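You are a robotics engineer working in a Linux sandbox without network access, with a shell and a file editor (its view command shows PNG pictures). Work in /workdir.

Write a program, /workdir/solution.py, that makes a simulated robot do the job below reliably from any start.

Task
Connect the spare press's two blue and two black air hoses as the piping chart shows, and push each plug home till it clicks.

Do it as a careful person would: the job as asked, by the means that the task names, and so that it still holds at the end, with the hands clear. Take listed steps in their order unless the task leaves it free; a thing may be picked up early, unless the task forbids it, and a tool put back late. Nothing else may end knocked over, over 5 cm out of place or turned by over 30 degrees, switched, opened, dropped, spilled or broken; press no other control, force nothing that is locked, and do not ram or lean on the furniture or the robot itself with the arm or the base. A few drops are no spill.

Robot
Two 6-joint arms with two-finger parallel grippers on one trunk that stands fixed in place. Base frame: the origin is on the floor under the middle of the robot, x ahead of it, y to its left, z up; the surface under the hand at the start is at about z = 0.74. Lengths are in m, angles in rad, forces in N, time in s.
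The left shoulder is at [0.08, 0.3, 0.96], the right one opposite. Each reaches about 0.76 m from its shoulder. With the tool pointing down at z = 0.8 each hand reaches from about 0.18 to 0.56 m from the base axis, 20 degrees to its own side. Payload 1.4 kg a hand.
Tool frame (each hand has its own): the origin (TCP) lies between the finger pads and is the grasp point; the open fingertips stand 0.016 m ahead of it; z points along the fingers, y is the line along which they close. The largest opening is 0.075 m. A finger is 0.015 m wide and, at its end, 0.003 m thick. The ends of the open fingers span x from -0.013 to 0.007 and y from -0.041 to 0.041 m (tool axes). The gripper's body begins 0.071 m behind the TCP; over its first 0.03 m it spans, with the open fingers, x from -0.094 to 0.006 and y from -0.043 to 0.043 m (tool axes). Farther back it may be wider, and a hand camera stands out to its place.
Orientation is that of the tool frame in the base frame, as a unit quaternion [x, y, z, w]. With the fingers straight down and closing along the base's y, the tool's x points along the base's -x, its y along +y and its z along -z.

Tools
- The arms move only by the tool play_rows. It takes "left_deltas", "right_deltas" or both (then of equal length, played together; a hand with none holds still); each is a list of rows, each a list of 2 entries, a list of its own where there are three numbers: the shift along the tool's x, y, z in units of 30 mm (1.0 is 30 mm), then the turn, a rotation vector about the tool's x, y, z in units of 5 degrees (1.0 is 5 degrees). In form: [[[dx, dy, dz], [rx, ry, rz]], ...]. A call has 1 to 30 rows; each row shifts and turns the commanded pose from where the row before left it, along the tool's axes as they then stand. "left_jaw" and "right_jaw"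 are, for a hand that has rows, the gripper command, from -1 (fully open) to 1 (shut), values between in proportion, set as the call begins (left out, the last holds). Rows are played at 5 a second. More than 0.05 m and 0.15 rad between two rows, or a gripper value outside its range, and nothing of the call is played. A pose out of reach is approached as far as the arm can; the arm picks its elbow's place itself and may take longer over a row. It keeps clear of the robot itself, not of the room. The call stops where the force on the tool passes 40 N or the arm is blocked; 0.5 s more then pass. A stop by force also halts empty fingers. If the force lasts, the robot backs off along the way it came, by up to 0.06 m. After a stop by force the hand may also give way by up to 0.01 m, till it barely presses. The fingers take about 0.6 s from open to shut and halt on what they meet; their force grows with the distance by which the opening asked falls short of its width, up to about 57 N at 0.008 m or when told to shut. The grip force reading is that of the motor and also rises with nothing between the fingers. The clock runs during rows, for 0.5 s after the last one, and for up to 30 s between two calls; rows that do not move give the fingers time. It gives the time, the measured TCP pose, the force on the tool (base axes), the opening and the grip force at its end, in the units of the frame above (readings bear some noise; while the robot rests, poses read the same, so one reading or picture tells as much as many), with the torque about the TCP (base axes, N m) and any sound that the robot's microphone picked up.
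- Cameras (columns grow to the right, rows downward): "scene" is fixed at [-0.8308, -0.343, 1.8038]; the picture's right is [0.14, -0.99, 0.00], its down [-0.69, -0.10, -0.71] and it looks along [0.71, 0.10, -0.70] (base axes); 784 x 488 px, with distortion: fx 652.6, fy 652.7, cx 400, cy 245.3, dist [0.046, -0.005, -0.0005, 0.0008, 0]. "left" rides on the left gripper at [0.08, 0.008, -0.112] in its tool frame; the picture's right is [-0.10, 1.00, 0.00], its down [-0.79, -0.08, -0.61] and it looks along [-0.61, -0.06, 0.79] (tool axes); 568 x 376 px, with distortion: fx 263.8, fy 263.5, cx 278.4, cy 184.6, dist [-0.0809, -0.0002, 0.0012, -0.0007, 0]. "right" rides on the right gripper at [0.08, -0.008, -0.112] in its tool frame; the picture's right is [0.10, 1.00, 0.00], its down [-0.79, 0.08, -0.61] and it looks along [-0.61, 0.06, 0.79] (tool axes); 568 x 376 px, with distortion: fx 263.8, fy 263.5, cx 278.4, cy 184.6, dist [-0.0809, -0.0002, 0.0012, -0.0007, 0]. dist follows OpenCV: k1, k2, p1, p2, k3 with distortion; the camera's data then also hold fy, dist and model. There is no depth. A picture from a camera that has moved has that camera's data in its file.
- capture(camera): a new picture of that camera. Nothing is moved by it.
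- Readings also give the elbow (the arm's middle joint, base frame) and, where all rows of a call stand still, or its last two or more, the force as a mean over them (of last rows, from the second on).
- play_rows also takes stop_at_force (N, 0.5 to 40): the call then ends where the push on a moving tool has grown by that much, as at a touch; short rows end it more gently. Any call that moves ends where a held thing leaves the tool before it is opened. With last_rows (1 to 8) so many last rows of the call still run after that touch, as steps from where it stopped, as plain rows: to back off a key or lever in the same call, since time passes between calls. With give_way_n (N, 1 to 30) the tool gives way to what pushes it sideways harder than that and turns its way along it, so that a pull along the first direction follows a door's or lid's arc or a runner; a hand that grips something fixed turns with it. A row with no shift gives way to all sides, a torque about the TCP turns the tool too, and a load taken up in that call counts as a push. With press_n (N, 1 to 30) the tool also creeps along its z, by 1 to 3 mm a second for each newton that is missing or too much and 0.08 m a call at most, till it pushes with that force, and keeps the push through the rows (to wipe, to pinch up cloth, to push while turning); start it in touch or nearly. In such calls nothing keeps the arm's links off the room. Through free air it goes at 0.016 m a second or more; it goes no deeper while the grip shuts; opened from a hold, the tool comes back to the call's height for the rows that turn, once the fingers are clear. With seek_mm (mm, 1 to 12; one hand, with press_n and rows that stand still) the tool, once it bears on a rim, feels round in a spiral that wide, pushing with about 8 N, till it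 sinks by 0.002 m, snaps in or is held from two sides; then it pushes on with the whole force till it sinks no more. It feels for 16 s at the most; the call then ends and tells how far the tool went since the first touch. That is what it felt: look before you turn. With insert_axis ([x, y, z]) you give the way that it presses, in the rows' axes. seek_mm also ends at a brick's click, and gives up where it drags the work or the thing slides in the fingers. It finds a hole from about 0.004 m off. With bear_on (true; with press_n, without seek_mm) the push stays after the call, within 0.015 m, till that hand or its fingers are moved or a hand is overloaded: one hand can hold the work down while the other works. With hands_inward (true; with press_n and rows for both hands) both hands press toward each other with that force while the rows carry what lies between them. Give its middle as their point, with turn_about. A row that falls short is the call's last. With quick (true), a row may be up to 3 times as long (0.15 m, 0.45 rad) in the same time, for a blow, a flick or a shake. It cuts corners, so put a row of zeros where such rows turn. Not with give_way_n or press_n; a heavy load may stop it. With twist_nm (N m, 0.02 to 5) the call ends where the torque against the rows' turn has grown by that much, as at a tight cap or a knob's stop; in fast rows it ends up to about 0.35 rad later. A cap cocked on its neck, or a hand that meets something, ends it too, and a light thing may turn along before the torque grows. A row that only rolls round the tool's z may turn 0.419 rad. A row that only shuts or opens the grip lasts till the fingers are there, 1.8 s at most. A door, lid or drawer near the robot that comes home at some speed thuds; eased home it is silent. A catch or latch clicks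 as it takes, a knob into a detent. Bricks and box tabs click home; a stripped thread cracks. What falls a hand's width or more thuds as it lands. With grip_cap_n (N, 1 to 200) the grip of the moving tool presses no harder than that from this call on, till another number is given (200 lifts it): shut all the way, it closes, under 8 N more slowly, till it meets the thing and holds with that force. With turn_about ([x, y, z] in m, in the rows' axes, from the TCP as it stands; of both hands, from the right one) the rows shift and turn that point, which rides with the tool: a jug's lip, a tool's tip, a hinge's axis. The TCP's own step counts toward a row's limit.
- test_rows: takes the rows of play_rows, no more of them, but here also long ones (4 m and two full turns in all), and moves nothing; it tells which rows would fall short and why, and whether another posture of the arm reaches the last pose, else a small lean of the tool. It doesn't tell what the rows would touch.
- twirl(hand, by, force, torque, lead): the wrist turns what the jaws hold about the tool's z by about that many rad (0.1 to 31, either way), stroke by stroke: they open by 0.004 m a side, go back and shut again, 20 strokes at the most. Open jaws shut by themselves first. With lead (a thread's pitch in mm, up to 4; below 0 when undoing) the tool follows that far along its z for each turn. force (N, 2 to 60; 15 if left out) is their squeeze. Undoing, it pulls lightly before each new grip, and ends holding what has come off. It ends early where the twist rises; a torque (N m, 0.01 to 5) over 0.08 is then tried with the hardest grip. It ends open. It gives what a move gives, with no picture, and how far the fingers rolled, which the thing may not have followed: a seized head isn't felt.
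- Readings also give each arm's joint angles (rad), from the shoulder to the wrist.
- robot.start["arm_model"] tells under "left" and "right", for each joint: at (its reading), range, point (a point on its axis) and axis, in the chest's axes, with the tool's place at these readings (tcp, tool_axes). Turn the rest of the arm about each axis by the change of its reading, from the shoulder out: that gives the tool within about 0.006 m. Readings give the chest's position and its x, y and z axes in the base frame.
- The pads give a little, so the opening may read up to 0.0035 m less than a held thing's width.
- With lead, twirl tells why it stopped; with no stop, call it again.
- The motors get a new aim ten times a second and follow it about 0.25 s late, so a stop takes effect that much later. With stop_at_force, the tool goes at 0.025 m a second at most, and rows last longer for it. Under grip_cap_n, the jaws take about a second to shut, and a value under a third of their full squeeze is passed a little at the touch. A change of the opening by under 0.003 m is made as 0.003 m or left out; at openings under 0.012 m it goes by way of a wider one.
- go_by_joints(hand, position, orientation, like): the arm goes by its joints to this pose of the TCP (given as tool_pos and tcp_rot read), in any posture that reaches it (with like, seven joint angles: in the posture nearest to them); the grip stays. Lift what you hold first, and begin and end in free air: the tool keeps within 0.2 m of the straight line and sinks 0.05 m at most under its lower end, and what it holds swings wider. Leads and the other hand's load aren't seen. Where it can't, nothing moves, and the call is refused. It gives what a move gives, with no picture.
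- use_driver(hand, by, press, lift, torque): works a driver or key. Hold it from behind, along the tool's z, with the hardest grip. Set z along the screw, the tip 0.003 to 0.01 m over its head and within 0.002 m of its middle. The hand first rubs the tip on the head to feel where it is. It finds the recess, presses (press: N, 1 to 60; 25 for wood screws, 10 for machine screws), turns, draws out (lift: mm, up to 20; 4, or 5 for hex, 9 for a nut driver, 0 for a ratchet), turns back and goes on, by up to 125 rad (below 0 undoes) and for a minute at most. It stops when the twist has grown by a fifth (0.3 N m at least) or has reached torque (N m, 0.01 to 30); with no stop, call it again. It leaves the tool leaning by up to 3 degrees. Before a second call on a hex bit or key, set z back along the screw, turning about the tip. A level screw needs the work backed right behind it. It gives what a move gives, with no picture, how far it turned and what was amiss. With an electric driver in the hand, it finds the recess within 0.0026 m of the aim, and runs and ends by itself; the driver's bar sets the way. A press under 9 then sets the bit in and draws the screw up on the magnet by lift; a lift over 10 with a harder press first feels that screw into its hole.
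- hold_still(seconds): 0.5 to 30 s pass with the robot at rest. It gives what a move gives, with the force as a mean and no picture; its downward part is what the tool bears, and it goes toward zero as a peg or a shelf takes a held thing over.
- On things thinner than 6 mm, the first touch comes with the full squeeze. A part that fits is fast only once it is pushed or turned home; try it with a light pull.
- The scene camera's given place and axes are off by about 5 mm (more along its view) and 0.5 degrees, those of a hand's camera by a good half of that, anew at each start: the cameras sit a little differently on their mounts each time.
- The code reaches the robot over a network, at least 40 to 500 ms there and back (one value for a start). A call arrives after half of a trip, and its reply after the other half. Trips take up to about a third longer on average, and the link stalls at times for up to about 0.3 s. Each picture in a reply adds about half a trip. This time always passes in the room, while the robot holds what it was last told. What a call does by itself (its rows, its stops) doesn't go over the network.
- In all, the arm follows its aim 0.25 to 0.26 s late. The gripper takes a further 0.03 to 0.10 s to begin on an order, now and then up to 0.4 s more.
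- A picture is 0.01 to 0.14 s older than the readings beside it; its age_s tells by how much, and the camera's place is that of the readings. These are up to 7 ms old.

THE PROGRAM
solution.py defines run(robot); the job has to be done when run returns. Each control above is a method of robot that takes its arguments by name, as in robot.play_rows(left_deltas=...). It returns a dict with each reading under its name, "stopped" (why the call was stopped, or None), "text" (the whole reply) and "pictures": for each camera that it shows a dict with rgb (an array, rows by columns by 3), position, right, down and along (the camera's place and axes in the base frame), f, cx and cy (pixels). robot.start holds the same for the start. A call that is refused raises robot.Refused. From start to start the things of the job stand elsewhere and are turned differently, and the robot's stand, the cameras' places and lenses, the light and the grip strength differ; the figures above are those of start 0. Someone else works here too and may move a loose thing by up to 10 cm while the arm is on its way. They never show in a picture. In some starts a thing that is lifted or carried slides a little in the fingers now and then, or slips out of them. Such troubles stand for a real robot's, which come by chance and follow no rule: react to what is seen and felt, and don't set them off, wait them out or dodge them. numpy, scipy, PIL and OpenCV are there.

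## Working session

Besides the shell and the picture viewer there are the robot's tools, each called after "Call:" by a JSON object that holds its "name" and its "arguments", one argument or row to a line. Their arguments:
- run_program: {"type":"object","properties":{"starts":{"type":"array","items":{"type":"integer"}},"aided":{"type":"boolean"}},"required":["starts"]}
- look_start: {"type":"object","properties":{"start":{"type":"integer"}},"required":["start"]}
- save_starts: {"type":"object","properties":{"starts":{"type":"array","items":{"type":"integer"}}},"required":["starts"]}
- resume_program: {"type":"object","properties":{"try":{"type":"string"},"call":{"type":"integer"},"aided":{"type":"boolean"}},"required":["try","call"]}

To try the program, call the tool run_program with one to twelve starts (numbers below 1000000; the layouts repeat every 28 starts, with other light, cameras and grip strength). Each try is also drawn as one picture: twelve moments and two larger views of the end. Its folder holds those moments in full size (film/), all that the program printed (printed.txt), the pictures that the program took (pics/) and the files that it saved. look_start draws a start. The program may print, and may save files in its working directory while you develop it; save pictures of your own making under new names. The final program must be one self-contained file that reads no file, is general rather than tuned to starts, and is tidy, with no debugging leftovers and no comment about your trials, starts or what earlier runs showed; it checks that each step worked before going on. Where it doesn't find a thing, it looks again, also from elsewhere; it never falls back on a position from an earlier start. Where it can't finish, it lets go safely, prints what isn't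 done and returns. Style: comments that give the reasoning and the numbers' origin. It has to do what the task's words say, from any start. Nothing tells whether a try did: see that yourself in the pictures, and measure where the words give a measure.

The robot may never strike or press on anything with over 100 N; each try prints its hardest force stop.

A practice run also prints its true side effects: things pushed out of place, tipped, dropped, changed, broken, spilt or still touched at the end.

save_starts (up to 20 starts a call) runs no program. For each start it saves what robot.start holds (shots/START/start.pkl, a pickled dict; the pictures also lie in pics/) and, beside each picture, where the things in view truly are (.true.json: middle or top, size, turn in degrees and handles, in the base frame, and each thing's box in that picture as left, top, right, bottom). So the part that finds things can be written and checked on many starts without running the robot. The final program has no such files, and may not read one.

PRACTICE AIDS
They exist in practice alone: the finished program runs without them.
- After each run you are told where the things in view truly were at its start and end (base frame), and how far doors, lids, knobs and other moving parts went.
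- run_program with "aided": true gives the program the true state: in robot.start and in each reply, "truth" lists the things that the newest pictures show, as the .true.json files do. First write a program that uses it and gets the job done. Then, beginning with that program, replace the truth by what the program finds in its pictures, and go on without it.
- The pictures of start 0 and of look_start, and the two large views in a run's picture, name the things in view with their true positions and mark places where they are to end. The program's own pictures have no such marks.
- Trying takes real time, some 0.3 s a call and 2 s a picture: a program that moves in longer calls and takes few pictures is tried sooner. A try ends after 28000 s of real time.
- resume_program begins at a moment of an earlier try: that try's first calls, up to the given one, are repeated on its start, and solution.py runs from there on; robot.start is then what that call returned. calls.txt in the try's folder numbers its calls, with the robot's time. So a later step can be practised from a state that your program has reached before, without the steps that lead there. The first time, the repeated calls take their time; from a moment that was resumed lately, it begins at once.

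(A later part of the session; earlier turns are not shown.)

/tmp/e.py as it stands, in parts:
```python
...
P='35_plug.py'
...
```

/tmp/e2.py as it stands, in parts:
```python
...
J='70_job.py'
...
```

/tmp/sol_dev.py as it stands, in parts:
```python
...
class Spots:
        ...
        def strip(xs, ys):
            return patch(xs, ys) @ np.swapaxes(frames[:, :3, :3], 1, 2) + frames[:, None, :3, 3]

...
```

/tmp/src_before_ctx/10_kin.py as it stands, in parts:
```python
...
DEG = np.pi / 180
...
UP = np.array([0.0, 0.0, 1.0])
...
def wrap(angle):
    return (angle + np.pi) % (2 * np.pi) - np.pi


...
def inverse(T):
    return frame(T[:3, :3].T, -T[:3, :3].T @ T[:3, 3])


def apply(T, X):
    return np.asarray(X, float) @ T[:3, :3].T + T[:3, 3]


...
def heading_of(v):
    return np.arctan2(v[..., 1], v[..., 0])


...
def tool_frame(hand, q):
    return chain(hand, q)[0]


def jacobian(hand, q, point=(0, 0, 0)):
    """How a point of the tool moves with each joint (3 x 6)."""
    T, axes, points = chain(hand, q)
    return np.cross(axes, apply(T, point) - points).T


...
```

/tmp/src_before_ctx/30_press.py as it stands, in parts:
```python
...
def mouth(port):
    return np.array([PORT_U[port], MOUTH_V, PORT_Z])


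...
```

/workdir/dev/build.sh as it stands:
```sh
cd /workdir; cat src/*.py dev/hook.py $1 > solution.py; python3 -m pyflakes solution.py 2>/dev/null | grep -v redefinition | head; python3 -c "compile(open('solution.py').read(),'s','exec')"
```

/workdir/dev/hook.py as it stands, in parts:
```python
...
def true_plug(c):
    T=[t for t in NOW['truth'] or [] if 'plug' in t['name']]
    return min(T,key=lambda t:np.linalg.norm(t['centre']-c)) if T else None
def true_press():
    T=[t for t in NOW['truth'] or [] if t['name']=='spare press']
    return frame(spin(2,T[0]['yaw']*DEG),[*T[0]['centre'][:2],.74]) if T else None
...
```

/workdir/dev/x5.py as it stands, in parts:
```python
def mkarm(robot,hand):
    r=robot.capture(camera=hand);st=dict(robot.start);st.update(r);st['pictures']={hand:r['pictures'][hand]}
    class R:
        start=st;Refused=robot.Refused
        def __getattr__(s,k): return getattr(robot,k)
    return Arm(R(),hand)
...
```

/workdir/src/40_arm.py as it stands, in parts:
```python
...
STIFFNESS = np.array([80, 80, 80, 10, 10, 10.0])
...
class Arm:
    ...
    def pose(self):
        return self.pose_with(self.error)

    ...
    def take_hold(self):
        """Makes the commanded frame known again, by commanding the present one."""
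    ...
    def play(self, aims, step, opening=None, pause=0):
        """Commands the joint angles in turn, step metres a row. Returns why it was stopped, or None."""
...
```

```bash
cd /workdir; f(){ awk -F'[][]' -v a=$2 -v b=$3 '$2>=a && $2<=b' runs/$1/log.txt | grep -v "fed" | cut -c1-150; echo; }; f 036_start13 345 412; f 036_start3 175 251; f 036_start7 345 404; f 036_start7 840 917;  f 036_start7 1185 1238
```

```text
[349]   tip [-0.3  1.5 -0. ] [-0. -1.]   true [0.4 1.5 0.9] dir [ 1. -0.] press [283. 478.]
[352]   tip [-0.2  5.2  0. ] [-0.  0.]   true [0.1 5.1 1.2] dir [2. 1.] press [283. 478.]
[359]   pushes 4:3.3/0 8:6.4/0 13:5.5/-0B 17:5.9/-0B 18:6.0/-0B 20:5.7/-0B 21:6.5/-0B 21:9.6/0B 23:16.3/1 22:57.1/6
[363]   SLID [ 0.   8.5 -0.7  1.3 -0.  -0.9]
[364]   tip [-10.4  56.2   3.8] [2. 4.] NOVIEW  true [-0.2  6.3  0.9] dir [-5. -0.] press [299. 500.]
[368]   tip [  8.8 -28.8   2.1] [-4. -0.]   true [  5.5 -32.2  -2.9] dir [-11. -14.] press [291. 489.]
[372]   tip [ 1.4 -5.7 -0.7] [-1. -0.]   true [-2.3 -7.7 -5.9] dir [ -7. -14.] press [291. 489.]
[376]   tip [ 2.5 -7.3 -2.1] [-0. -1.]   true [-0.8 -9.  -6.9] dir [ -7. -14.] press [291. 489.]
[386]   tip [-2.9  3.3  0.2] [-1. -0.]   true [-6.3  1.3 -3.9] dir [ -7. -14.] press [291. 489.]
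[389]   tip [-2.7  3.5  0.2] [-1. -0.]   true [-6.3  1.3 -3.9] dir [ -7. -14.] press [291. 489.]
[389]   pushes 4:5.5/0 8:6.9/1 13:8.8/1
[393]   tip [-0.3 -3.7  5.6] [-0.  0.]   true [-3.6 -2.1 -1.9] dir [ -6. -14.] press [291. 489.]
[396]   tip [-0.3 -5.4 -2.3] [0. 0.]   true [-3.6 -3.5 -9.9] dir [ -6. -14.] press [291. 489.]
[402]   tip [-1.4  1.6 -2.8] [-1. -1.]   true [-4.9  2.8 -9.9] dir [ -7. -14.] press [291. 489.]
[405]   tip [-1.6  3.1 -3.1] [-0. -0.]   true [-5.   4.2 -9.9] dir [ -7. -14.] press [291. 489.]
[412]   pushes 4:3.8/-0 8:6.5/-0 13:8.4/0 17:8.5/0 18:8.5/0 20:8.6/-0 21:8.6/-0 21:14.0/0 23:14.2/-0 22:56.1/7

[183]   tip [ 0.1  2.3 -0. ] [ 0. -0.]   true [-0.5  0.7  1.2] dir [1. 1.] press [ 332. -426.]
[186]   tip [0.1 5.1 0.1] [0. 0.]   true [0.2 3.4 1.2] dir [1. 1.] press [ 332. -426.]
[197]   pushes 4:3.4/-0 8:5.6/0 13:9.0/0 17:9.4/0 18:9.6/0 20:9.9/-0 21:10.0/-0 21:10.2/-0 23:10.3/-0 22:13.5/1 24:13.6/1 24:10.7/1B 24:17.5/2 24:86.8
[201]   SLID [ 0.  11.5  0.   1.7 -0.1 -2.3]
[202]   tip [17.2 86.6  6.1] [-5.  4.] NOVIEW  true [-0.6  7.7  0.2] dir [ 4. -5.] press [ 366. -455.]
[206]   tip [-13.9 -38.7  -0.4] [ 5. -1.]   true [-18.5 -44.   -7.9] dir [ -3. -17.] press [ 347. -442.]
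[210]   tip [-0.1 -5.8  0.4] [1. 0.]   true [ -3.1 -10.3  -6.6] dir [ -7. -16.] press [ 347. -442.]
[218]   tip [-0.3  3.8 -2. ] [ 0. -1.]   true [-3.4 -0.6 -8.9] dir [ -8. -17.] press [ 347. -442.]
[221]   tip [-0.2  4.1 -1.9] [ 0. -1.]   true [-3.4 -0.6 -8.9] dir [ -8. -17.] press [ 347. -442.]
[221]   pushes 4:6.0/-2 8:6.9/-1 13:8.4/-1
[225]   tip [-2.9 -4.8 -0.1] [-0. -1.]   true [-7.1 -5.5 -9.3] dir [ -9. -18.] press [ 347. -442.]
[229]   tip [-0.1 -4.2 -1.7] [0. 0.]   true [ -4.   -4.  -10.6] dir [ -8. -16.] press [ 347. -442.]
[233]   tip [ 0.3 -2.9 -1.1] [-0.  0.]   true [ -3.5  -2.7 -10.6] dir [ -8. -16.] press [ 347. -442.]
[237]   tip [ 1.6 -2.  -1.6] [0. 0.]   true [ -1.7  -1.9 -10.6] dir [ -8. -16.] press [ 347. -442.]
[248]   tip [ 0.2  5.4 -3.3] [ 0. -1.]   true [ -3.6   4.8 -12.9] dir [ -8. -17.] press [ 347. -442.]
[251]   tip [-0.   6.  -3.1] [ 0. -0.]   true [ -3.6   4.8 -11.9] dir [ -8. -17.] press [ 347. -442.]
[251]   pushes 4:6.7/-0 8:8.0/-0 13:9.3/0

[349]   tip [-0.5  1.5 -2.1] [ 1. -0.]   true [ 1.6 -0.2  0.9] dir [6. 3.] press [490.  14.]
[352]   tip [-0.5  5.4 -1.6] [ 1. -0.]   true [1.8 3.9 1.3] dir [7. 4.] press [490.  14.]
[365]   pushes 4:4.0/-2 8:7.5/-2 13:11.2/-2 17:11.4/-2 18:11.5/-2 20:11.8/-2 21:11.8/-2 21:12.1/-2 23:12.3/-2 22:12.5/-2 24:12.6/-3 24:12.0/-2 24:13.0
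[369]   SLID [  0.  -16.7  -1.2   0.4  -0.6   2.4]
[370]   tip [0.7 6.2 6.2] [ 3. 18.]   true [3.1 4.6 1.3] dir [10.  7.] press [490.  14.]
[374]   tip [0.6 5.7 5.2] [-0.  3.]   true [-3.6  2.3  0.8] dir [-11.  -9.] press [490.  14.]
[378]   tip [0.6 5.8 5.3] [-0.  2.]   true [-3.6  2.3  0.8] dir [-11.  -9.] press [490.  14.]
[382]   tip [-3.1 -9.8 -2.5] [ 0. -1.]   true [ -7.8 -13.7  -7.3] dir [-13. -12.] press [490.  14.]
[388]   tip [-2.1 -7.  -2.2] [ 0. -0.]   true [ -7.2 -10.7  -5.9] dir [-13. -11.] press [490.  14.]
[391]   tip [-0.8  2.8  0.6] [1. 1.]   true [-4.9 -0.4 -3.6] dir [-10. -10.] press [490.  14.]
[403]    > ['stopped in row 9 (left hand): the force on the tool passed its limit at 40 N (the readings are from after the stop); the commanded pose i
[404]   pushes 4:-4.2/-1 8:4.3/-1 13:9.2/1 17:9.7/2 18:9.7/2 20:9.8/2 21:9.8/2 21:10.1/2 23:12.6/5 22:12.8/5 24:12.8/5 24:12.5/5 24:13.1/5 24:12.9/5 2

[848]   tip [-0.1  0.9  2.6] [ 0. -0.]   true [0.1 1.2 2.9] dir [ 1. -0.] press [490.  14.]
[851]   tip [-0.5  4.4  1.4] [-0.  0.]   true [-0.3  5.4  0.6] dir [-0. -1.] press [490.  14.]
[856]   pushes 4:2.4/0 8:5.5/-1 13:9.0/-1 17:10.1/-1 18:10.2/-1 20:10.3/-1 21:10.3/-1 21:28.3/-0
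[860]   SLID [-0.  -1.1  0.2  1.  -0.  -0.3]
[861]   tip [-0.8  6.   1.9] [-4.  6.]   true [-0.1  4.7  1.3] dir [-1.  4.] press [500.  16.]
[865]   tip [ 4.3 -3.5  1.9] [0. 1.]   true [ 3.6 -5.   1.2] dir [ 0. -2.] press [500.  16.]
[869]   tip [ 1.3 -3.7 -0.7] [-0.  0.]   true [ 0.3 -4.5 -1.8] dir [-1. -2.] press [500.  16.]
[873]   tip [ 2.  -2.2  0.8] [-0.  0.]   true [ 1.5 -3.6  0.2] dir [-1. -2.] press [500.  16.]
[879]   tip [3.3 1.3 0.7] [ 0. -0.]   true [ 2.2  0.3 -0.1] dir [-1. -3.] press [500.  16.]
[882]   tip [3.4 1.1 0.7] [ 0. -0.]   true [ 2.5  0.3 -0.1] dir [ 0. -3.] press [500.  16.]
[882]   pushes 4:3.3/1 8:4.8/1 13:6.6/1
[886]   tip [-0.6 -7.3  1.6] [-0. -1.]   true [-1.2 -7.2 -0.1] dir [-1. -3.] press [500.  16.]
[890]   tip [-0.2 -5.9 -0.2] [0. 0.]   true [-0.7 -6.2 -1.8] dir [ 0. -2.] press [500.  16.]
[894]   tip [ 0.6 -3.   1.8] [0. 0.]   true [-0.1 -3.3  0.2] dir [ 0. -2.] press [500.  16.]
[898]   tip [-3.8 -2.9 -0.8] [-0. -0.]   true [-4.4 -2.6 -2.8] dir [-1. -2.] press [500.  16.]
[907]   tip [-0.8  1.5  2.5] [ 0. -1.]   true [-1.2  2.   1.2] dir [ 0. -2.] press [500.  16.]
[910]   tip [-0.7  4.2  2.5] [0. 0.]   true [-0.9  4.   1.2] dir [ 0. -2.] press [500.  16.]
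[917]   pushes 4:3.8/2 8:6.2/2 13:9.6/2 17:10.4/3 18:10.5/3 20:10.5/3 21:10.6/3 21:13.5/3 23:13.7/2 22:44.4/5

[1187]   tip [ 0.5 -5.  -2. ] [-0. -1.]   true [-0.5 -3.3 -3.8] dir [-0.  1.] press [517.  21.]
[1194]   tip [ 0.2 -1.2  1.2] [-0. -0.]   true [ 0.1 -0.3  1.3] dir [4. 4.] press [517.  21.]
[1197]   tip [0.3 1.3 1.1] [0. 1.]   true [0.4 2.7 0.6] dir [4. 5.] press [517.  21.]
[1204]   pushes 4:0.2/1 8:2.6/2 13:5.0/2 17:5.2/2 18:5.6/1 20:5.9/0 21:6.0/0 21:8.5/1 23:9.5/-3 22:55.5/14
[1208]   SLID [-0.  13.6  0.1 -4.2 -0.1  1.8]
[1209]   tip [ 8.4 34.6  7.7] [ 2. -4.] NOVIEW  true [ -5.2 -10.9  -2.3] dir [ -7. -15.] press [542.  21.]
[1213]   tip [-0.3 -2.9  1.2] [-0.  1.] NOVIEW  true [-17.2 -47.6  -9.9] dir [ -4. -11.] press [542.  21.]
[1217]   tip [ 1.3 -4.7 -0.7] [ 0. -0.] NOVIEW  true [-16.9 -49.9 -12.3] dir [ -5. -12.] press [542.  21.]
[1221]   tip [ 0.6 -6.8 -2.9] [-0. -1.] NOVIEW  true [-17.1 -50.9 -13.3] dir [ -5. -12.] press [542.  21.]
[1234]   tip [-3.2 41.1 17.2] [1. 6.] NOVIEW  true [-15.7  -2.2   8.2] dir [ 2. -5.] press [542.  21.]
[1237]   tip [-1.2 59.9 15.4] [1. 2.] NOVIEW  true [-15.3  12.5   5.4] dir [ -3. -10.] press [542.  21.]
[1238]   pushes 4:41.1/17 8:57.4/16 13:59.9/15 17:60.5/1
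```

```bash
cd /workdir; cat dev/x4.py > dev/x5.py; cat >> dev/x5.py <<'EOF'
def state(robot,a,port):
    r=robot.capture(camera=a.hand);NOW['truth']=r['truth'];P=true_press();t=true_plug(a.pose[:3,3])
    return '%s tilt %s yaw %d P %s F %s'%(((apply(inverse(P),t['centre'])-mouth(port))*1e3+[0,20,0]).round(1),t['tilt'],wrap(t['yaw']*DEG-heading_of(P[:3,0]))/DEG,(P[:2,3]*1e3).round(),(a.force@P[:3,:3]).round(1)),P
def trials(robot,hand,port,seq,pt=(-.025,0,.016)):
    a=mkarm(robot,hand);s,P=state(robot,a,port);print(s);way=P[:3,1];a.take_hold();q0=a.q.copy();T0=tool_frame(hand,q0);J=jacobian(hand,q0,pt)
    for name,fs in seq:
        r=a.play([q0+J.T@(way*F-down*UP+side*P[:3,0])/STIFFNESS for F,down,side in fs],.03)
        d=(apply(tool_frame(hand,a.q),pt)-apply(T0,pt))@P[:3,:3]
        print(name,'B'*bool(r),'SNAP'*a.snaps,'d',(d*1e3).round(1),state(robot,a,port)[0])
        if a.snaps or d[1]>.015: break
def hold(F,down,side): return ('%s %s %s'%(F,down,side),[(F,down,side)]*4+[(10,0,0)])
def run(robot):
    trials(robot,'right','RIGHT B',[hold(F,d,s) for F in (18,19.5,21) for d,s in ((5,0),(5,3),(5,-3),(2,-3),(2,3),(2,0),(-1,0),(8,0))])
EOF
sh dev/build.sh dev/x5.py
```

```text
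(no output)
```

Call:
{"name": "resume_program", "arguments": {
  "try": "036_start3",
  "call": 186,
  "aided": true
}}

```text
start 3: the program ran to its end; ended at 382 s after 51 calls; force stops 0; side effects: spare press is still touched; air hose black2 a is still touched; picture: runs/037_start3/film.png
truly, at the start (base frame, m): blue air hose middle [-0.06, -0.519, 0.744]; blue hose plug middle [-0.172, -0.507, 0.747], turned -109.0 degrees; blue hose plug middle [-0.161, -0.467, 0.747], turned -117.0 degrees; blue air hose middle [0.088, -0.678, 0.744]; blue hose plug middle [0.022, -0.587, 0.747], turned -157.0 degrees; blue hose plug middle [0.059, -0.569, 0.747], turned -165.0 degrees; black air hose middle [0.493, -0.056, 0.744]; black hose plug middle [0.588, -0.12, 0.747], turned 43.0 degrees; black hose plug middle [0.558, -0.149, 0.747], turned 35.0 degrees; black air hose middle [0.415, -0.084, 0.744]; black hose plug middle [0.492, -0.168, 0.747], turned 30.0 degrees; black hose plug middle [0.457, -0.189, 0.747], turned 22.0 degrees; spare press middle [0.308, -0.402, 0.787], turned -130.0 degrees; piping chart middle [0.434, -0.576, 0.873], turned -134.0 degrees
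truly, at the end (base frame, m): blue air hose middle [-0.06, -0.519, 0.744]; blue hose plug middle [-0.172, -0.507, 0.747], turned -109.0 degrees; blue hose plug middle [-0.161, -0.467, 0.747], turned -117.0 degrees; blue air hose middle [0.09, -0.672, 0.743]; blue hose plug middle [0.046, -0.568, 0.747], turned -168.0 degrees; blue hose plug middle [0.06, -0.568, 0.747], turned -166.0 degrees; black air hose middle [0.493, -0.056, 0.744]; black hose plug middle [0.588, -0.12, 0.747], turned 43.0 degrees; black hose plug middle [0.558, -0.149, 0.747], turned 35.0 degrees; black air hose middle [0.063, -0.514, 0.763]; black hose plug middle [0.199, -0.51, 0.786], turned 59.0 degrees; black hose plug middle [0.074, -0.661, 0.747], turned 14.0 degrees; spare press middle [0.333, -0.426, 0.787], turned -120.0 degrees; piping chart middle [0.452, -0.585, 0.873], turned -129.0 degrees
[-0.1  3.4  0.9] tilt 91 yaw 179 P [ 332. -426.] F [ -2.  -14.2  -1.6]
18 5 0   d [0.4 3.5 0.7] [-0.6  4.3  0.9] tilt 91 yaw 179 P [ 332. -426.] F [ -1.6 -10.8  -0.8]
18 5 3   d [0.5 3.6 0.8] [-0.6  4.3  0.9] tilt 91 yaw 179 P [ 332. -426.] F [-0.2 -8.  -0.5]
18 5 -3   d [0.4 3.6 0.8] [-0.6  4.3  0.9] tilt 91 yaw 179 P [ 332. -426.] F [ -1.5 -11.5  -0.5]
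18 2 -3   d [0.6 3.5 0.7] [-0.6  4.3  0.9] tilt 91 yaw 179 P [ 332. -426.] F [-1.8 -7.9  0.6]
18 2 3   d [0.7 3.6 0.8] [-0.6  4.3  0.9] tilt 92 yaw 178 P [ 332. -426.] F [-2.1 -8.2 -0.7]
18 2 0   d [0.3 3.7 0.7] [-0.6  4.3  0.9] tilt 92 yaw 178 P [ 332. -426.] F [ 1.6 -8.8  0.8]
18 -1 0   d [0.5 3.7 0.8] [-0.6  4.3  0.9] tilt 92 yaw 178 P [ 332. -426.] F [-0.1 -6.2 -0.7]
18 8 0   d [0.4 3.8 0.8] [-0.6  4.3 -0.1] tilt 92 yaw 178 P [ 332. -426.] F [  0.7 -10.8   0.5]
19.5 5 0   d [0.4 3.8 0.8] [-0.6  4.3 -0.1] tilt 92 yaw 178 P [ 332. -426.] F [  0.2 -10.1   1. ]
19.5 5 3   d [0.4 3.8 0.9] [-0.6  4.3 -0.1] tilt 92 yaw 178 P [ 332. -426.] F [-0.5 -8.4 -0.7]
19.5 5 -3   d [0.5 3.8 0.9] [-0.6  4.3 -0.1] tilt 92 yaw 178 P [ 332. -426.] F [-1.7 -7.9 -2.3]
19.5 2 -3   d [0.3 4.  0.8] [-1.1  5.2  0.9] tilt 92 yaw 178 P [ 332. -426.] F [  0.2 -10.7  -1.1]
19.5 2 3   d [0.6 4.3 1.1] [-0.3  5.7  0.9] tilt 91 yaw 179 P [ 332. -426.] F [-1.9 -6.7 -1.8]
19.5 2 0   d [0.6 4.3 1. ] [-0.3  5.7  0.9] tilt 91 yaw 179 P [ 332. -426.] F [ -2.4 -10.7  -0.3]
19.5 -1 0   d [0.5 4.7 1.2] [-0.3  5.7  0.9] tilt 91 yaw 179 P [ 332. -426.] F [-0.4 -9.  -0.9]
19.5 8 0   d [0.6 4.8 0.9] [-0.3  5.7  0.9] tilt 91 yaw 179 P [ 332. -426.] F [ -0.7 -10.2   3.5]
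21 5 0   d [0.4 4.8 1. ] [-0.3  5.7  0.9] tilt 91 yaw 179 P [ 332. -426.] F [  0.1 -10.7   2.1]
21 5 3   d [0.6 4.8 1.1] [-0.3  5.7  0.9] tilt 91 yaw 179 P [ 332. -426.] F [-0.2 -8.3  0.5]
21 5 -3   d [0.4 4.9 1.1] [-0.3  5.7  0.9] tilt 91 yaw 179 P [ 332. -426.] F [ 0.  -8.6 -0.1]
21 2 -3   d [0.5 4.8 1.2] [-0.3  5.7  0.9] tilt 91 yaw 179 P [ 332. -426.] F [ 0.6 -7.  -1.6]
21 2 3   d [0.5 5.2 1.2] [0.2 4.8 0.9] tilt 91 yaw 179 P [ 333. -426.] F [ 1.4 -8.6  2.9]
21 2 0   d [0.4 5.5 1.4] [0.2 4.8 0.9] tilt 91 yaw 179 P [ 333. -426.] F [  0.5 -11.3  -1. ]
21 -1 0   d [0.6 5.6 1.5] [-0.3  5.7  0.9] tilt 90 yaw 179 P [ 333. -426.] F [ -1.5 -10.6   0.5]
21 8 0   d [0.7 5.8 1.4] [-0.3  5.7  0.9] tilt 90 yaw 179 P [ 333. -426.] F [ -1.  -10.7   2. ]
```

```bash
cd /workdir; cat > dev/q7.py <<'EOF'
import re,sys,glob
for f in sys.argv[1:]:
    held=None;tip=None;snap=False
    for l in open(f+'/log.txt'):
        if ' take ' in l: pitch=re.search(r'pitch (\S+)',l)[1]
        if ' held [' in l: held=re.search(r'held (\[.*?\] tilt \S+ true \(\S+)',l)[1];slid=''
        if 'SLID' in l: slid='slid'
        if '] seat' in l: port=l.split('seat')[1].strip()
        if '  tip' in l: tip=l.split('true')[1].split('press')[0]
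        if 'snap' in l: snap=True
        if 'pushes' in l and held and ' 17:' in l:
            p=l.split('pushes')[1].split();print(f[-7:],l.split()[0],port,'p',pitch,held,slid,tip,'SNAP' if snap else '----',len(p)-3,p[-1]);snap=False
EOF
python3 dev/q7.py runs/031_start* runs/036_start* | sed 's/  */ /g' | sort -t' ' -k1,1 | awk '{print}' | cut -c1-130
```

```text
_start0 [163] RIGHT B p 12 [-4.2 0.1 11.3] tilt -0.3 true (0, [0.8 2.9 0.9] dir [2. 3.] SNAP 6 23:13.5/0B
_start0 [276] 4 p 12 [-3. 0. 9.7] tilt 5.2 true (6, [-0.3 2.3 0.6] dir [ 0. -1.] SNAP 5 21:11.2/-1B
_start0 [353] LEFT B p 24 [-1.6 -0. 12.6] tilt 4.9 true (4, [-0.7 3.5 0.6] dir [ 0. -1.] SNAP 4 20:17.0/1
_start0 [410] 3 p 12 [-2.8 -0.1 8.3] tilt -0.5 true (0, [2.2 4.1 1.3] dir [6. 4.] SNAP 6 23:8.6/1B
_start0 [531] LEFT A p 12 [-5.1 -0.3 11.5] tilt -1.3 true (-1, [0.2 3.6 1.2] dir [1. 1.] SNAP 4 20:15.9/2
_start0 [589] 1 p 12 [-6. 0.1 11.4] tilt -1.8 true (0, [0.5 3.3 0.9] dir [ 1. -0.] SNAP 3 18:15.8/2
_start0 [716] RIGHT A p 12 [-3.9 0.1 11. ] tilt -1.3 true (0, [1.8 3.2 1.3] dir [4. 4.] SNAP 6 23:16.1/1B
_start0 [776] 2 p 12 [-4.7 0. 11.1] tilt 3.3 true (4, [0.5 2.5 1.2] dir [1. 1.] SNAP 5 21:10.6/-0B
_start1 [176] RIGHT B p 12 [-5.3 0.1 11.6] tilt -3.0 true (-2, [0.3 4. 1.2] dir [-0. 1.] SNAP 4 21:15.6/0
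_start1 [242] 4 p 12 [-6.5 0.1 11.9] tilt 4.3 true (5, [0.8 2.2 0.9] dir [ 0. -0.] SNAP 3 20:16.2/-1
_start1 [374] LEFT B p 6 [-5.3 -0.1 10. ] tilt 0.3 true (1, [0.4 3.9 0.2] dir [1. 1.] SNAP 3 20:12.8/-2B
_start2 [1206] RIGHT A p 12 [-8.7 0.2 12.4] tilt -0.1 true (2, [-0.8 3.2 0.6] dir [ 0. -1.] SNAP 4 21:14.3/1
_start2 [1302] 2 p 12 [-7.9 -0.1 12. ] tilt -0.3 true (0, [-0.7 4.5 -0.8] dir [-2. -2.] SNAP 7 22:14.0/1
_start2 [180] RIGHT B p 12 [-4.8 -0.3 10.1] tilt -11.6 true (-10, slid [-1.1 4.2 2.9] dir [-4. 3.] SNAP 4 21:16.1/1
_start2 [205] RIGHT B p 6 [-8.2 0.3 8.5] tilt -7.3 true (-6, [ -0.1 -35.7 1.2] dir [ 2. -2.] SNAP 4 20:14.6/1
_start2 [264] 4 p 12 [-7.7 0.1 12.1] tilt -6.0 true (-7, [-0. 1.9 -0.8] dir [ 0. -2.] SNAP 3 20:13.3/1
_start2 [300] 4 p 12 [-7.3 0.1 12.1] tilt -5.2 true (-6, [ 0.1 -37. 0.9] dir [-0. 3.] ---- 10 28:7.8/-1
_start2 [326] LEFT B p 12 [-6.4 -0.3 12.1] tilt 5.5 true (4, [-1.2 3. 0.9] dir [ 0. -0.] SNAP 3 20:16.0/-0
_start2 [427] 3 p 12 [-6.4 -0.1 12. ] tilt -1.6 true (0, [1.8 3.5 1.3] dir [8. 4.] SNAP 11 24:15.7/2
_start2 [929] LEFT A p 12 [-5. 0.2 11.5] tilt 3.1 true (3, [-0.5 5.1 0.6] dir [ 2. -1.] SNAP 3 20:14.9/1
_start2 [998] 1 p 12 [-8.5 -0.1 12. ] tilt 5.9 true (7, [-0.3 4.3 0.9] dir [2. 0.] SNAP 3 20:16.9/-1
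_start3 [197] RIGHT B p 12 [2.5 0.1 9.9] tilt -0.6 true (-1, [0.2 3.4 1.2] dir [1. 1.] ---- 11 24:86.8/14
_start3 [382] RIGHT B p 6 [-6.8 0. 10.6] tilt -0.3 true (0, [0.2 4. 1.2] dir [1. 1.] SNAP 2 18:15.1/0
_start3 [447] 4 p 12 [-3.5 0.2 11.1] tilt 5.4 true (5, [-1.1 4.5 0.9] dir [-0. -0.] SNAP 3 20:16.3/-0
_start3 [538] LEFT B p 24 [0.2 0.1 9.3] tilt 5.9 true (6, [-0.4 4.9 0.9] dir [1. 3.] SNAP 7 22:38.5/6
_start3 [599] 3 p 12 [-7.3 0.3 11.9] tilt -0.8 true (0, [-0.2 4.8 1.2] dir [-2. -2.] SNAP 4 21:16.0/2
_start3 [755] LEFT A p 18 [-2.6 0.1 11.6] tilt 2.5 true (4, [1. 3.1 0.6] dir [1. 2.] SNAP 2 18:14.0/1
_start3 [817] 1 p 12 [-4.2 0.2 11.1] tilt -1.5 true (0, [1.1 4.5 0.6] dir [3. 2.] SNAP 3 20:13.9/0
_start5 [206] RIGHT B p 12 [-4.1 0.1 11.6] tilt 1.1 true (1, [1.6 4.1 1.3] dir [4. 4.] SNAP 7 22:63.7/11
_start5 [263] 4 p 12 [-5.6 -0. 11.7] tilt 4.8 true (4, [0.7 4.9 1.6] dir [0. 2.] SNAP 2 18:15.7/0
_start5 [368] LEFT B p 24 [-1.1 0.2 12.5] tilt 5.6 true (5, [1. 4.4 0.9] dir [2. 3.] SNAP 5 21:12.7/2
_start5 [424] 3 p 12 [-5.1 0.3 11.5] tilt -2.6 true (-1, [1.1 2.6 0.6] dir [5. 2.] SNAP 5 21:11.3/1B
_start5 [540] LEFT A p 12 [-4.8 0.1 11.5] tilt 5.1 true (5, [1.2 3.6 2.6] dir [3. 2.] SNAP 3 20:15.1/0
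_start6 [1000] 2 p 12 [-4.7 -0. 11.3] tilt 3.3 true (5, [1.3 3.7 0.6] dir [1. 2.] SNAP 3 20:16.0/-0
_start6 [145] RIGHT B p 12 [-4.2 -0.2 11.5] tilt -0.2 true (1, [0.6 1.9 0.6] dir [2. 2.] SNAP 4 21:14.0/-0
_start6 [210] 4 p 12 [-5.5 -0.1 11.8] tilt 2.6 true (4, [-0.4 3.5 0.6] dir [ 1. -1.] SNAP 3 20:17.4/-0
_start6 [273] LEFT B p 12 [-6.2 -0.2 12. ] tilt 5.6 true (4, [0.1 4.7 0.6] dir [-0. -1.] SNAP 4 21:15.4/1
_start6 [343] 3 p 12 [-5.2 -0.2 11.6] tilt -1.6 true (0, [2.2 2.9 0.6] dir [6. 5.] ---- 13 27:9.8/-2B
_start6 [387] 3 p 12 [-5.2 -0.2 11.6] tilt -1.6 true (0, slid [-3.9 1.2 0.7] dir [-12. -12.] ---- 13 27:10.5/5B
_start6 [477] 3 p 12 [-6.3 -0.2 11.9] tilt -1.0 true (0, [0.3 4.1 1.2] dir [1. 1.] SNAP 3 20:16.8/0
_start6 [755] LEFT A p 12 [-5.9 0. 11.7] tilt 1.2 true (3, [0.3 3.5 0.6] dir [ 1. -1.] SNAP 3 20:11.4/-1B
_start6 [825] 1 p 12 [-4.8 0.2 11.2] tilt -1.3 true (0, [1.4 2. 0.6] dir [ 1. -1.] SNAP 3 20:14.0/1
_start6 [932] RIGHT A p 12 [-7.9 0.3 12.2] tilt -0.7 true (0, [2.2 4.2 1.3] dir [2. 4.] SNAP 7 22:37.4/4
_start7 [1007] LEFT A p 12 [-4.2 0.1 11.2] tilt 2.5 true (3, [-0.1 6.1 0.6] dir [-0. -1.] SNAP 2 18:15.2/1
_start7 [1093] 1 p 12 [-2.3 0.2 10.7] tilt -2.7 true (0, [0.3 4.9 1.2] dir [3. 1.] SNAP 2 18:15.1/1
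_start7 [1204] RIGHT A p 12 [-7.2 -0.2 9.1] tilt -1.6 true (0, [0.4 2.7 0.6] dir [4. 5.] ---- 7 22:55.5/14
_start7 [1238] RIGHT A p 12 [-7.2 -0.2 9.1] tilt -1.6 true (0, slid [-15.3 12.5 5.4] dir [ -3. -10.] ---- 1 17:60.5/1
_start7 [1356] RIGHT A p 6 [-12.2 0.3 11.2] tilt -0.9 true (1, [-0.7 4.8 0.6] dir [ 0. -1.] SNAP 5 21:22.2/3B
_start7 [1428] 2 p 12 [-6.6 -0.1 11.9] tilt 2.6 true (4, [-0.7 4.7 0.9] dir [-0. -0.] SNAP 4 21:15.0/-1
_start7 [149] RIGHT B p 12 [-3.7 -0.2 11.5] tilt -1.1 true (0, [-0.2 3.4 1.2] dir [1. 1.] SNAP 3 20:13.3/2
_start7 [213] 4 p 12 [-5. -0. 11.7] tilt 4.6 true (5, [-0.2 3.2 0.6] dir [-1. -1.] SNAP 3 20:15.8/0
_start7 [284] LEFT B p 12 [-3.8 -0.3 11.4] tilt 5.0 true (6, [0.2 4.4 1.2] dir [2. 1.] SNAP 3 20:16.0/-1
_start7 [365] 3 p 12 [-2.6 0.2 11.3] tilt -2.4 true (0, [1.8 3.9 1.3] dir [7. 4.] ---- 13 27:12.8/-2
_start7 [404] 3 p 12 [-2.6 0.2 11.3] tilt -2.4 true (0, slid [-4.9 -0.4 -3.6] dir [-10. -10.] ---- 13 27:13.4/5
_start7 [527] 3 p 6 [-8.4 0.3 10.8] tilt -1.5 true (0, [0.7 3.8 1.2] dir [1. 1.] SNAP 2 18:17.2/-1
_start7 [856] LEFT A p 12 [ 3. -0. 5.9] tilt -1.3 true (-2, [-0.3 5.4 0.6] dir [-0. -1.] ---- 5 21:28.3/-0
_start7 [917] LEFT A p 12 [ 3. -0. 5.9] tilt -1.3 true (-2, slid [-0.9 4. 1.2] dir [ 0. -2.] ---- 7 22:44.4/5
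_start9 [1011] 2 p 6 [-11.4 -0.1 10.9] tilt 1.2 true (3, [-0.4 4.2 0.9] dir [-1. -0.] SNAP 10 24:13.1/0B
_start9 [210] RIGHT B p 12 [-7.8 -0.2 12.1] tilt -2.3 true (-2, [0.3 4.3 1.2] dir [-0. 1.] SNAP 7 22:17.7/1
_start9 [458] 4 p 12 [-6.8 0.1 12. ] tilt 6.6 true (5, [0.9 4.9 0.9] dir [-0. -0.] SNAP 3 20:15.4/0
_start9 [540] LEFT B p 12 [-5. -0.1 11.5] tilt 3.2 true (4, [1.2 3.4 1.3] dir [2. 4.] SNAP 5 21:15.8/-1
_start9 [671] 3 p 6 [-7.7 0.1 10.8] tilt -2.7 true (-1, [1.9 4. 0.9] dir [5. 3.] SNAP 6 23:12.3/1B
_start9 [810] LEFT A p 12 [-3.8 0.1 10.9] tilt -2.0 true (-2, [0.9 3.4 1.3] dir [3. 4.] SNAP 5 21:18.2/1
_start9 [863] 1 p 0 [-7.8 0.2 9. ] tilt -1.4 true (0, [-0.3 4.3 0.9] dir [-0. -0.] SNAP 3 20:14.4/0
_start9 [938] RIGHT A p 12 [-9.7 -0.2 12.3] tilt -0.3 true (1, [0.1 2.7 1.2] dir [1. 1.] SNAP 5 21:18.8/1
start13 [217] RIGHT B p 12 [-6.7 -0. 12.5] tilt -3.0 true (-4, [-0.6 1.6 0.9] dir [ 0. -0.] SNAP 3 20:15.3/0
start13 [227] RIGHT B p 12 [-5.6 -0. 11.9] tilt -2.3 true (-2, [0.4 4. 0.9] dir [-1. -0.] SNAP 3 18:15.3/0
start13 [285] 4 p 12 [-6.2 0. 12. ] tilt 4.8 true (6, [0. 3.8 0.9] dir [ 0. -0.] SNAP 4 21:14.5/0
start13 [330] 4 p 6 [-9.5 0. 11.1] tilt 5.1 true (5, [0.3 5.4 1.2] dir [-1. -2.] SNAP 4 20:13.1/-1B
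start13 [359] LEFT B p 12 [ 1.7 -0. 10.1] tilt 5.2 true (5, [0.1 5.1 1.2] dir [2. 1.] ---- 7 22:57.1/6
start13 [412] LEFT B p 12 [ 1.7 -0. 10.1] tilt 5.2 true (5, slid [-5. 4.2 -9.9] dir [ -7. -14.] ---- 7 22:56.1/7
start13 [431] LEFT B p 12 [-1.3 -0. 11. ] tilt 6.0 true (5, [0.7 4. 0.9] dir [ 0. -0.] SNAP 6 23:10.1/0B
start13 [564] LEFT B p 12 [-0.4 -0.3 10.5] tilt 3.2 true (4, [-0.1 5.6 1.2] dir [1. 1.] SNAP 6 23:18.7/-1
start13 [673] 3 p 12 [-3.2 0.1 11.3] tilt -1.1 true (1, [1.5 4.3 1.6] dir [5. 5.] SNAP 7 22:10.0/2B
```

```bash
cd /workdir; cat > dev/q8.py <<'EOF'
import re,sys,glob,numpy as np
def vec(s): return np.array([float(x) for x in s.split()])
for f in sys.argv[1:]:
    seq=[];snap=False
    for l in open(f+'/log.txt'):
        if '] seat' in l: port=l.split('seat')[1].strip();seq=[]
        if 'SLID' in l: seq.append('S')
        if '  fed' in l: seq.append('|')
        if '  tip' in l:
            m=re.findall(r'\[([^\]]*)\]',l);e,t,d=vec(m[1]),vec(m[3]),vec(m[4]);seq.append('%.1f,%.1f,%+d'%(e[2],t[2]-e[2],d[1]) if len(seq)>1 else '%+d'%d[1])
        if 'snap' in l: snap=True
        if 'pushes' in l and seq:
            p=l.split('pushes')[1].split()
            if len(p)>3 and 'S' not in seq: print(f[-6:],l.split()[0],port,' '.join(seq[:2]+seq[2:][-5:]),'SNAP' if snap else '----',len(p)-3)
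            snap=False;seq=['-','-']
EOF
python3 dev/q8.py runs/036_start* | cut -c1-130
```

```text
start1 [176] RIGHT B +1 +2 -0.5,1.1,+2 0.2,1.4,+2 | 0.0,1.2,+1 0.1,1.1,+1 SNAP 4
start1 [242] 4 +2 +2 -0.5,2.1,+2 -0.7,2.3,+2 | -1.0,1.9,+0 -1.0,1.9,+0 SNAP 3
start1 [374] LEFT B +2 +3 0.3,2.6,+3 -0.2,3.1,+3 | -1.4,2.6,+1 -1.5,1.7,+1 SNAP 3
tart13 [217] RIGHT B -1 +0 0.1,2.1,+1 0.6,1.6,+1 | -0.8,1.4,-1 -0.7,1.6,+0 SNAP 3
tart13 [285] 4 +2 +2 -1.2,1.8,+2 0.7,2.2,+3 | -0.4,1.3,+0 -0.4,1.3,+0 SNAP 4
tart13 [359] LEFT B +0 +1 -0.7,0.6,+0 0.1,1.1,+1 | -0.0,0.9,+0 0.0,1.2,+1 ---- 7
tart13 [412] LEFT B - - 5.6,-7.5,-14 -2.3,-7.6,-14 | -2.8,-7.1,-14 -3.1,-6.8,-14 ---- 7
tart13 [564] LEFT B - - 2.4,-0.2,+1 3.7,-0.1,+2 | 0.9,0.3,+1 0.8,0.4,+1 SNAP 6
tart13 [673] 3 - - -0.9,-0.2,+0 0.1,0.1,+1 | -0.1,1.4,+4 -0.1,1.7,+5 SNAP 7
start2 [264] 4 - - -1.6,0.5,+0 0.2,0.7,+0 | -0.1,-0.7,-2 0.0,-0.8,-2 SNAP 3
start2 [326] LEFT B +0 +1 -2.1,1.0,+0 0.3,0.9,+1 | -0.3,1.2,+0 -0.3,1.2,+0 SNAP 3
start2 [427] 3 - - 1.7,1.9,+5 3.0,1.6,+5 | -0.6,1.9,+4 -0.7,2.0,+4 SNAP 11
start2 [929] LEFT A -1 -2 1.0,0.6,-1 -0.1,0.7,-1 | 0.0,0.9,+0 -0.0,0.6,-1 SNAP 3
start2 [998] 1 -2 -3 -4.0,1.2,-2 2.2,1.0,-2 | -0.9,2.1,+1 -1.0,1.9,+0 SNAP 3
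start2 [1206] RIGHT A - - -0.7,-0.1,-2 0.6,-0.4,-2 | 0.3,0.3,-1 0.2,0.4,-1 SNAP 4
start2 [1302] 2 - - 0.3,0.3,-1 -0.4,0.0,-1 | 0.3,-1.1,-2 0.5,-1.3,-2 SNAP 7
start3 [197] RIGHT B +1 +2 -0.5,0.7,+1 -1.0,1.2,+1 | -0.0,1.2,+1 0.1,1.1,+1 ---- 11
start3 [382] RIGHT B +1 +1 -1.6,1.2,+2 0.5,0.7,+1 | -0.2,1.4,+1 -0.3,1.5,+1 SNAP 2
start3 [447] 4 +1 +2 -0.3,1.5,+1 1.1,2.5,+2 | -0.4,1.0,-1 -0.5,1.4,+0 SNAP 3
start3 [538] LEFT B -2 +0 -1.6,-0.5,+0 0.3,-0.4,+0 | -0.0,0.9,+3 0.0,0.9,+3 SNAP 7
start3 [599] 3 +2 +3 -0.7,2.3,+2 0.3,2.6,+3 | -0.8,2.4,-1 -0.5,1.7,-2 SNAP 4
start3 [755] LEFT A +1 +2 1.8,0.8,+2 0.4,1.2,+2 | -0.1,1.3,+1 -0.0,0.6,+2 SNAP 2
start3 [817] 1 +2 +3 -0.7,1.3,+2 0.2,1.4,+2 | -0.4,1.6,+1 -0.4,1.0,+2 SNAP 3
start5 [206] RIGHT B - - -1.5,-0.6,+0 0.7,-0.5,+1 | 0.3,0.6,+3 0.3,1.0,+4 SNAP 7
start5 [263] 4 +1 +1 -0.8,1.7,+0 0.4,1.5,+0 | -0.8,2.0,+1 -1.0,2.6,+2 SNAP 2
start5 [368] LEFT B - - -0.6,-1.5,+0 -0.0,-1.1,+0 | 0.8,0.1,+3 0.9,0.0,+3 SNAP 5
start5 [424] 3 +2 +3 -1.6,1.5,+3 -0.2,1.8,+2 | -0.8,1.4,+2 -0.7,1.3,+2 SNAP 5
start5 [540] LEFT A +0 -1 -0.3,0.9,-1 -1.0,0.9,+0 | 0.9,1.7,+2 0.6,2.0,+2 SNAP 3
start6 [145] RIGHT B +2 +3 0.6,1.0,+2 -0.3,1.2,+3 | -0.7,1.3,+2 -0.7,1.3,+2 SNAP 4
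start6 [210] 4 +2 +2 -0.6,1.8,+1 0.1,2.1,+1 | -0.5,1.1,-1 -0.3,0.9,-1 SNAP 3
start6 [273] LEFT B -1 -1 0.3,1.3,-1 -0.4,1.0,-1 | -0.5,1.1,-1 -0.4,1.0,-1 SNAP 4
start6 [343] 3 +3 +2 -1.6,2.2,+2 2.8,2.1,+3 | -2.5,3.5,+6 -2.3,2.9,+5 ---- 13
start6 [477] 3 +2 +2 -0.5,2.1,+2 0.1,2.1,+1 | -0.9,1.8,+0 -0.8,2.0,+1 SNAP 3
start6 [755] LEFT A -2 -3 0.2,0.7,-3 -1.6,0.5,-3 | -0.8,1.4,-1 -0.8,1.4,-1 SNAP 3
start6 [825] 1 -3 -3 -1.7,-0.4,-3 0.7,-0.8,-3 | -0.0,0.6,-1 0.0,0.6,-1 SNAP 3
start6 [932] RIGHT A +1 +1 -3.3,0.5,+1 0.4,0.8,+1 | -1.3,2.2,+3 -1.3,2.6,+4 SNAP 7
start6 [1000] 2 +3 +2 -1.5,1.7,+1 -3.6,1.8,+1 | -1.2,1.8,+2 -0.9,1.5,+2 SNAP 3
start7 [149] RIGHT B - - 0.4,0.2,+2 0.2,0.4,+2 | 1.0,-0.1,+0 1.1,0.1,+1 SNAP 3
start7 [213] 4 +2 +1 -0.8,2.0,+1 0.9,1.3,+1 | -0.3,1.5,-2 -0.3,0.9,-1 SNAP 3
start7 [284] LEFT B +2 +1 -1.4,1.6,+1 -0.1,1.7,+2 | -1.3,2.5,+1 -1.0,2.2,+1 SNAP 3
start7 [365] 3 +3 +3 -0.7,2.6,+3 1.2,2.1,+4 | -2.1,3.0,+3 -1.6,2.9,+4 ---- 13
start7 [527] 3 - - -2.2,1.1,+3 0.6,1.3,+3 | 0.8,0.4,+1 0.5,0.7,+1 SNAP 2
start7 [856] LEFT A - - 1.7,-0.5,+1 3.3,-0.1,+1 | 2.6,0.3,+0 1.4,-0.8,-1 ---- 5
start7 [917] LEFT A - - 1.8,-1.6,-2 -0.8,-2.0,-2 | 2.5,-1.3,-2 2.5,-1.3,-2 ---- 7
start7 [1007] LEFT A +1 +2 1.0,1.2,+1 -1.2,1.4,+1 | 0.4,0.8,-2 0.4,0.2,-1 SNAP 2
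start7 [1093] 1 - - 0.7,0.5,+1 -0.4,0.6,+1 | 0.4,0.8,+1 0.3,0.9,+1 SNAP 2
start7 [1204] RIGHT A +1 +1 0.8,-1.6,+1 -2.0,-1.8,+1 | 1.2,0.1,+4 1.1,-0.5,+5 ---- 7
start7 [1356] RIGHT A - - -1.2,0.8,+2 -1.1,0.7,+2 | 1.0,-0.4,-1 0.9,-0.3,-1 SNAP 5
start7 [1428] 2 +2 +1 -4.5,1.4,+0 -1.0,2.2,+1 | -0.9,1.8,+0 -0.7,1.6,+0 SNAP 4
start9 [210] RIGHT B +0 +0 -0.6,1.8,+1 -0.3,1.5,+1 | -0.6,1.8,+1 -0.4,1.6,+1 SNAP 7
start9 [458] 4 +1 +0 -0.8,1.4,-1 -1.5,1.1,-1 | -0.5,1.1,-1 -0.4,1.3,+0 SNAP 3
start9 [540] LEFT B +1 +1 -0.6,0.8,+1 -0.2,1.4,+1 | -1.3,2.2,+3 -1.7,3.0,+4 SNAP 5
start9 [671] 3 - - -0.6,1.5,+3 0.5,1.4,+3 | -0.2,1.1,+3 -0.1,1.0,+3 SNAP 6
start9 [810] LEFT A +1 +1 -1.0,0.2,+1 -0.4,0.6,+1 | -1.0,1.9,+3 -0.7,2.0,+4 SNAP 5
start9 [863] 1 +4 +4 1.1,1.8,+3 0.0,1.6,+2 | 0.1,0.5,-1 0.2,0.7,+0 SNAP 3
start9 [938] RIGHT A +4 +4 -0.4,2.3,+3 0.7,2.6,+4 | -0.9,2.1,+1 -0.2,1.4,+1 SNAP 5
start9 [1011] 2 +3 +4 -1.2,2.1,+3 0.6,2.3,+3 | -0.5,1.4,+0 -0.4,1.3,+0 SNAP 10
```

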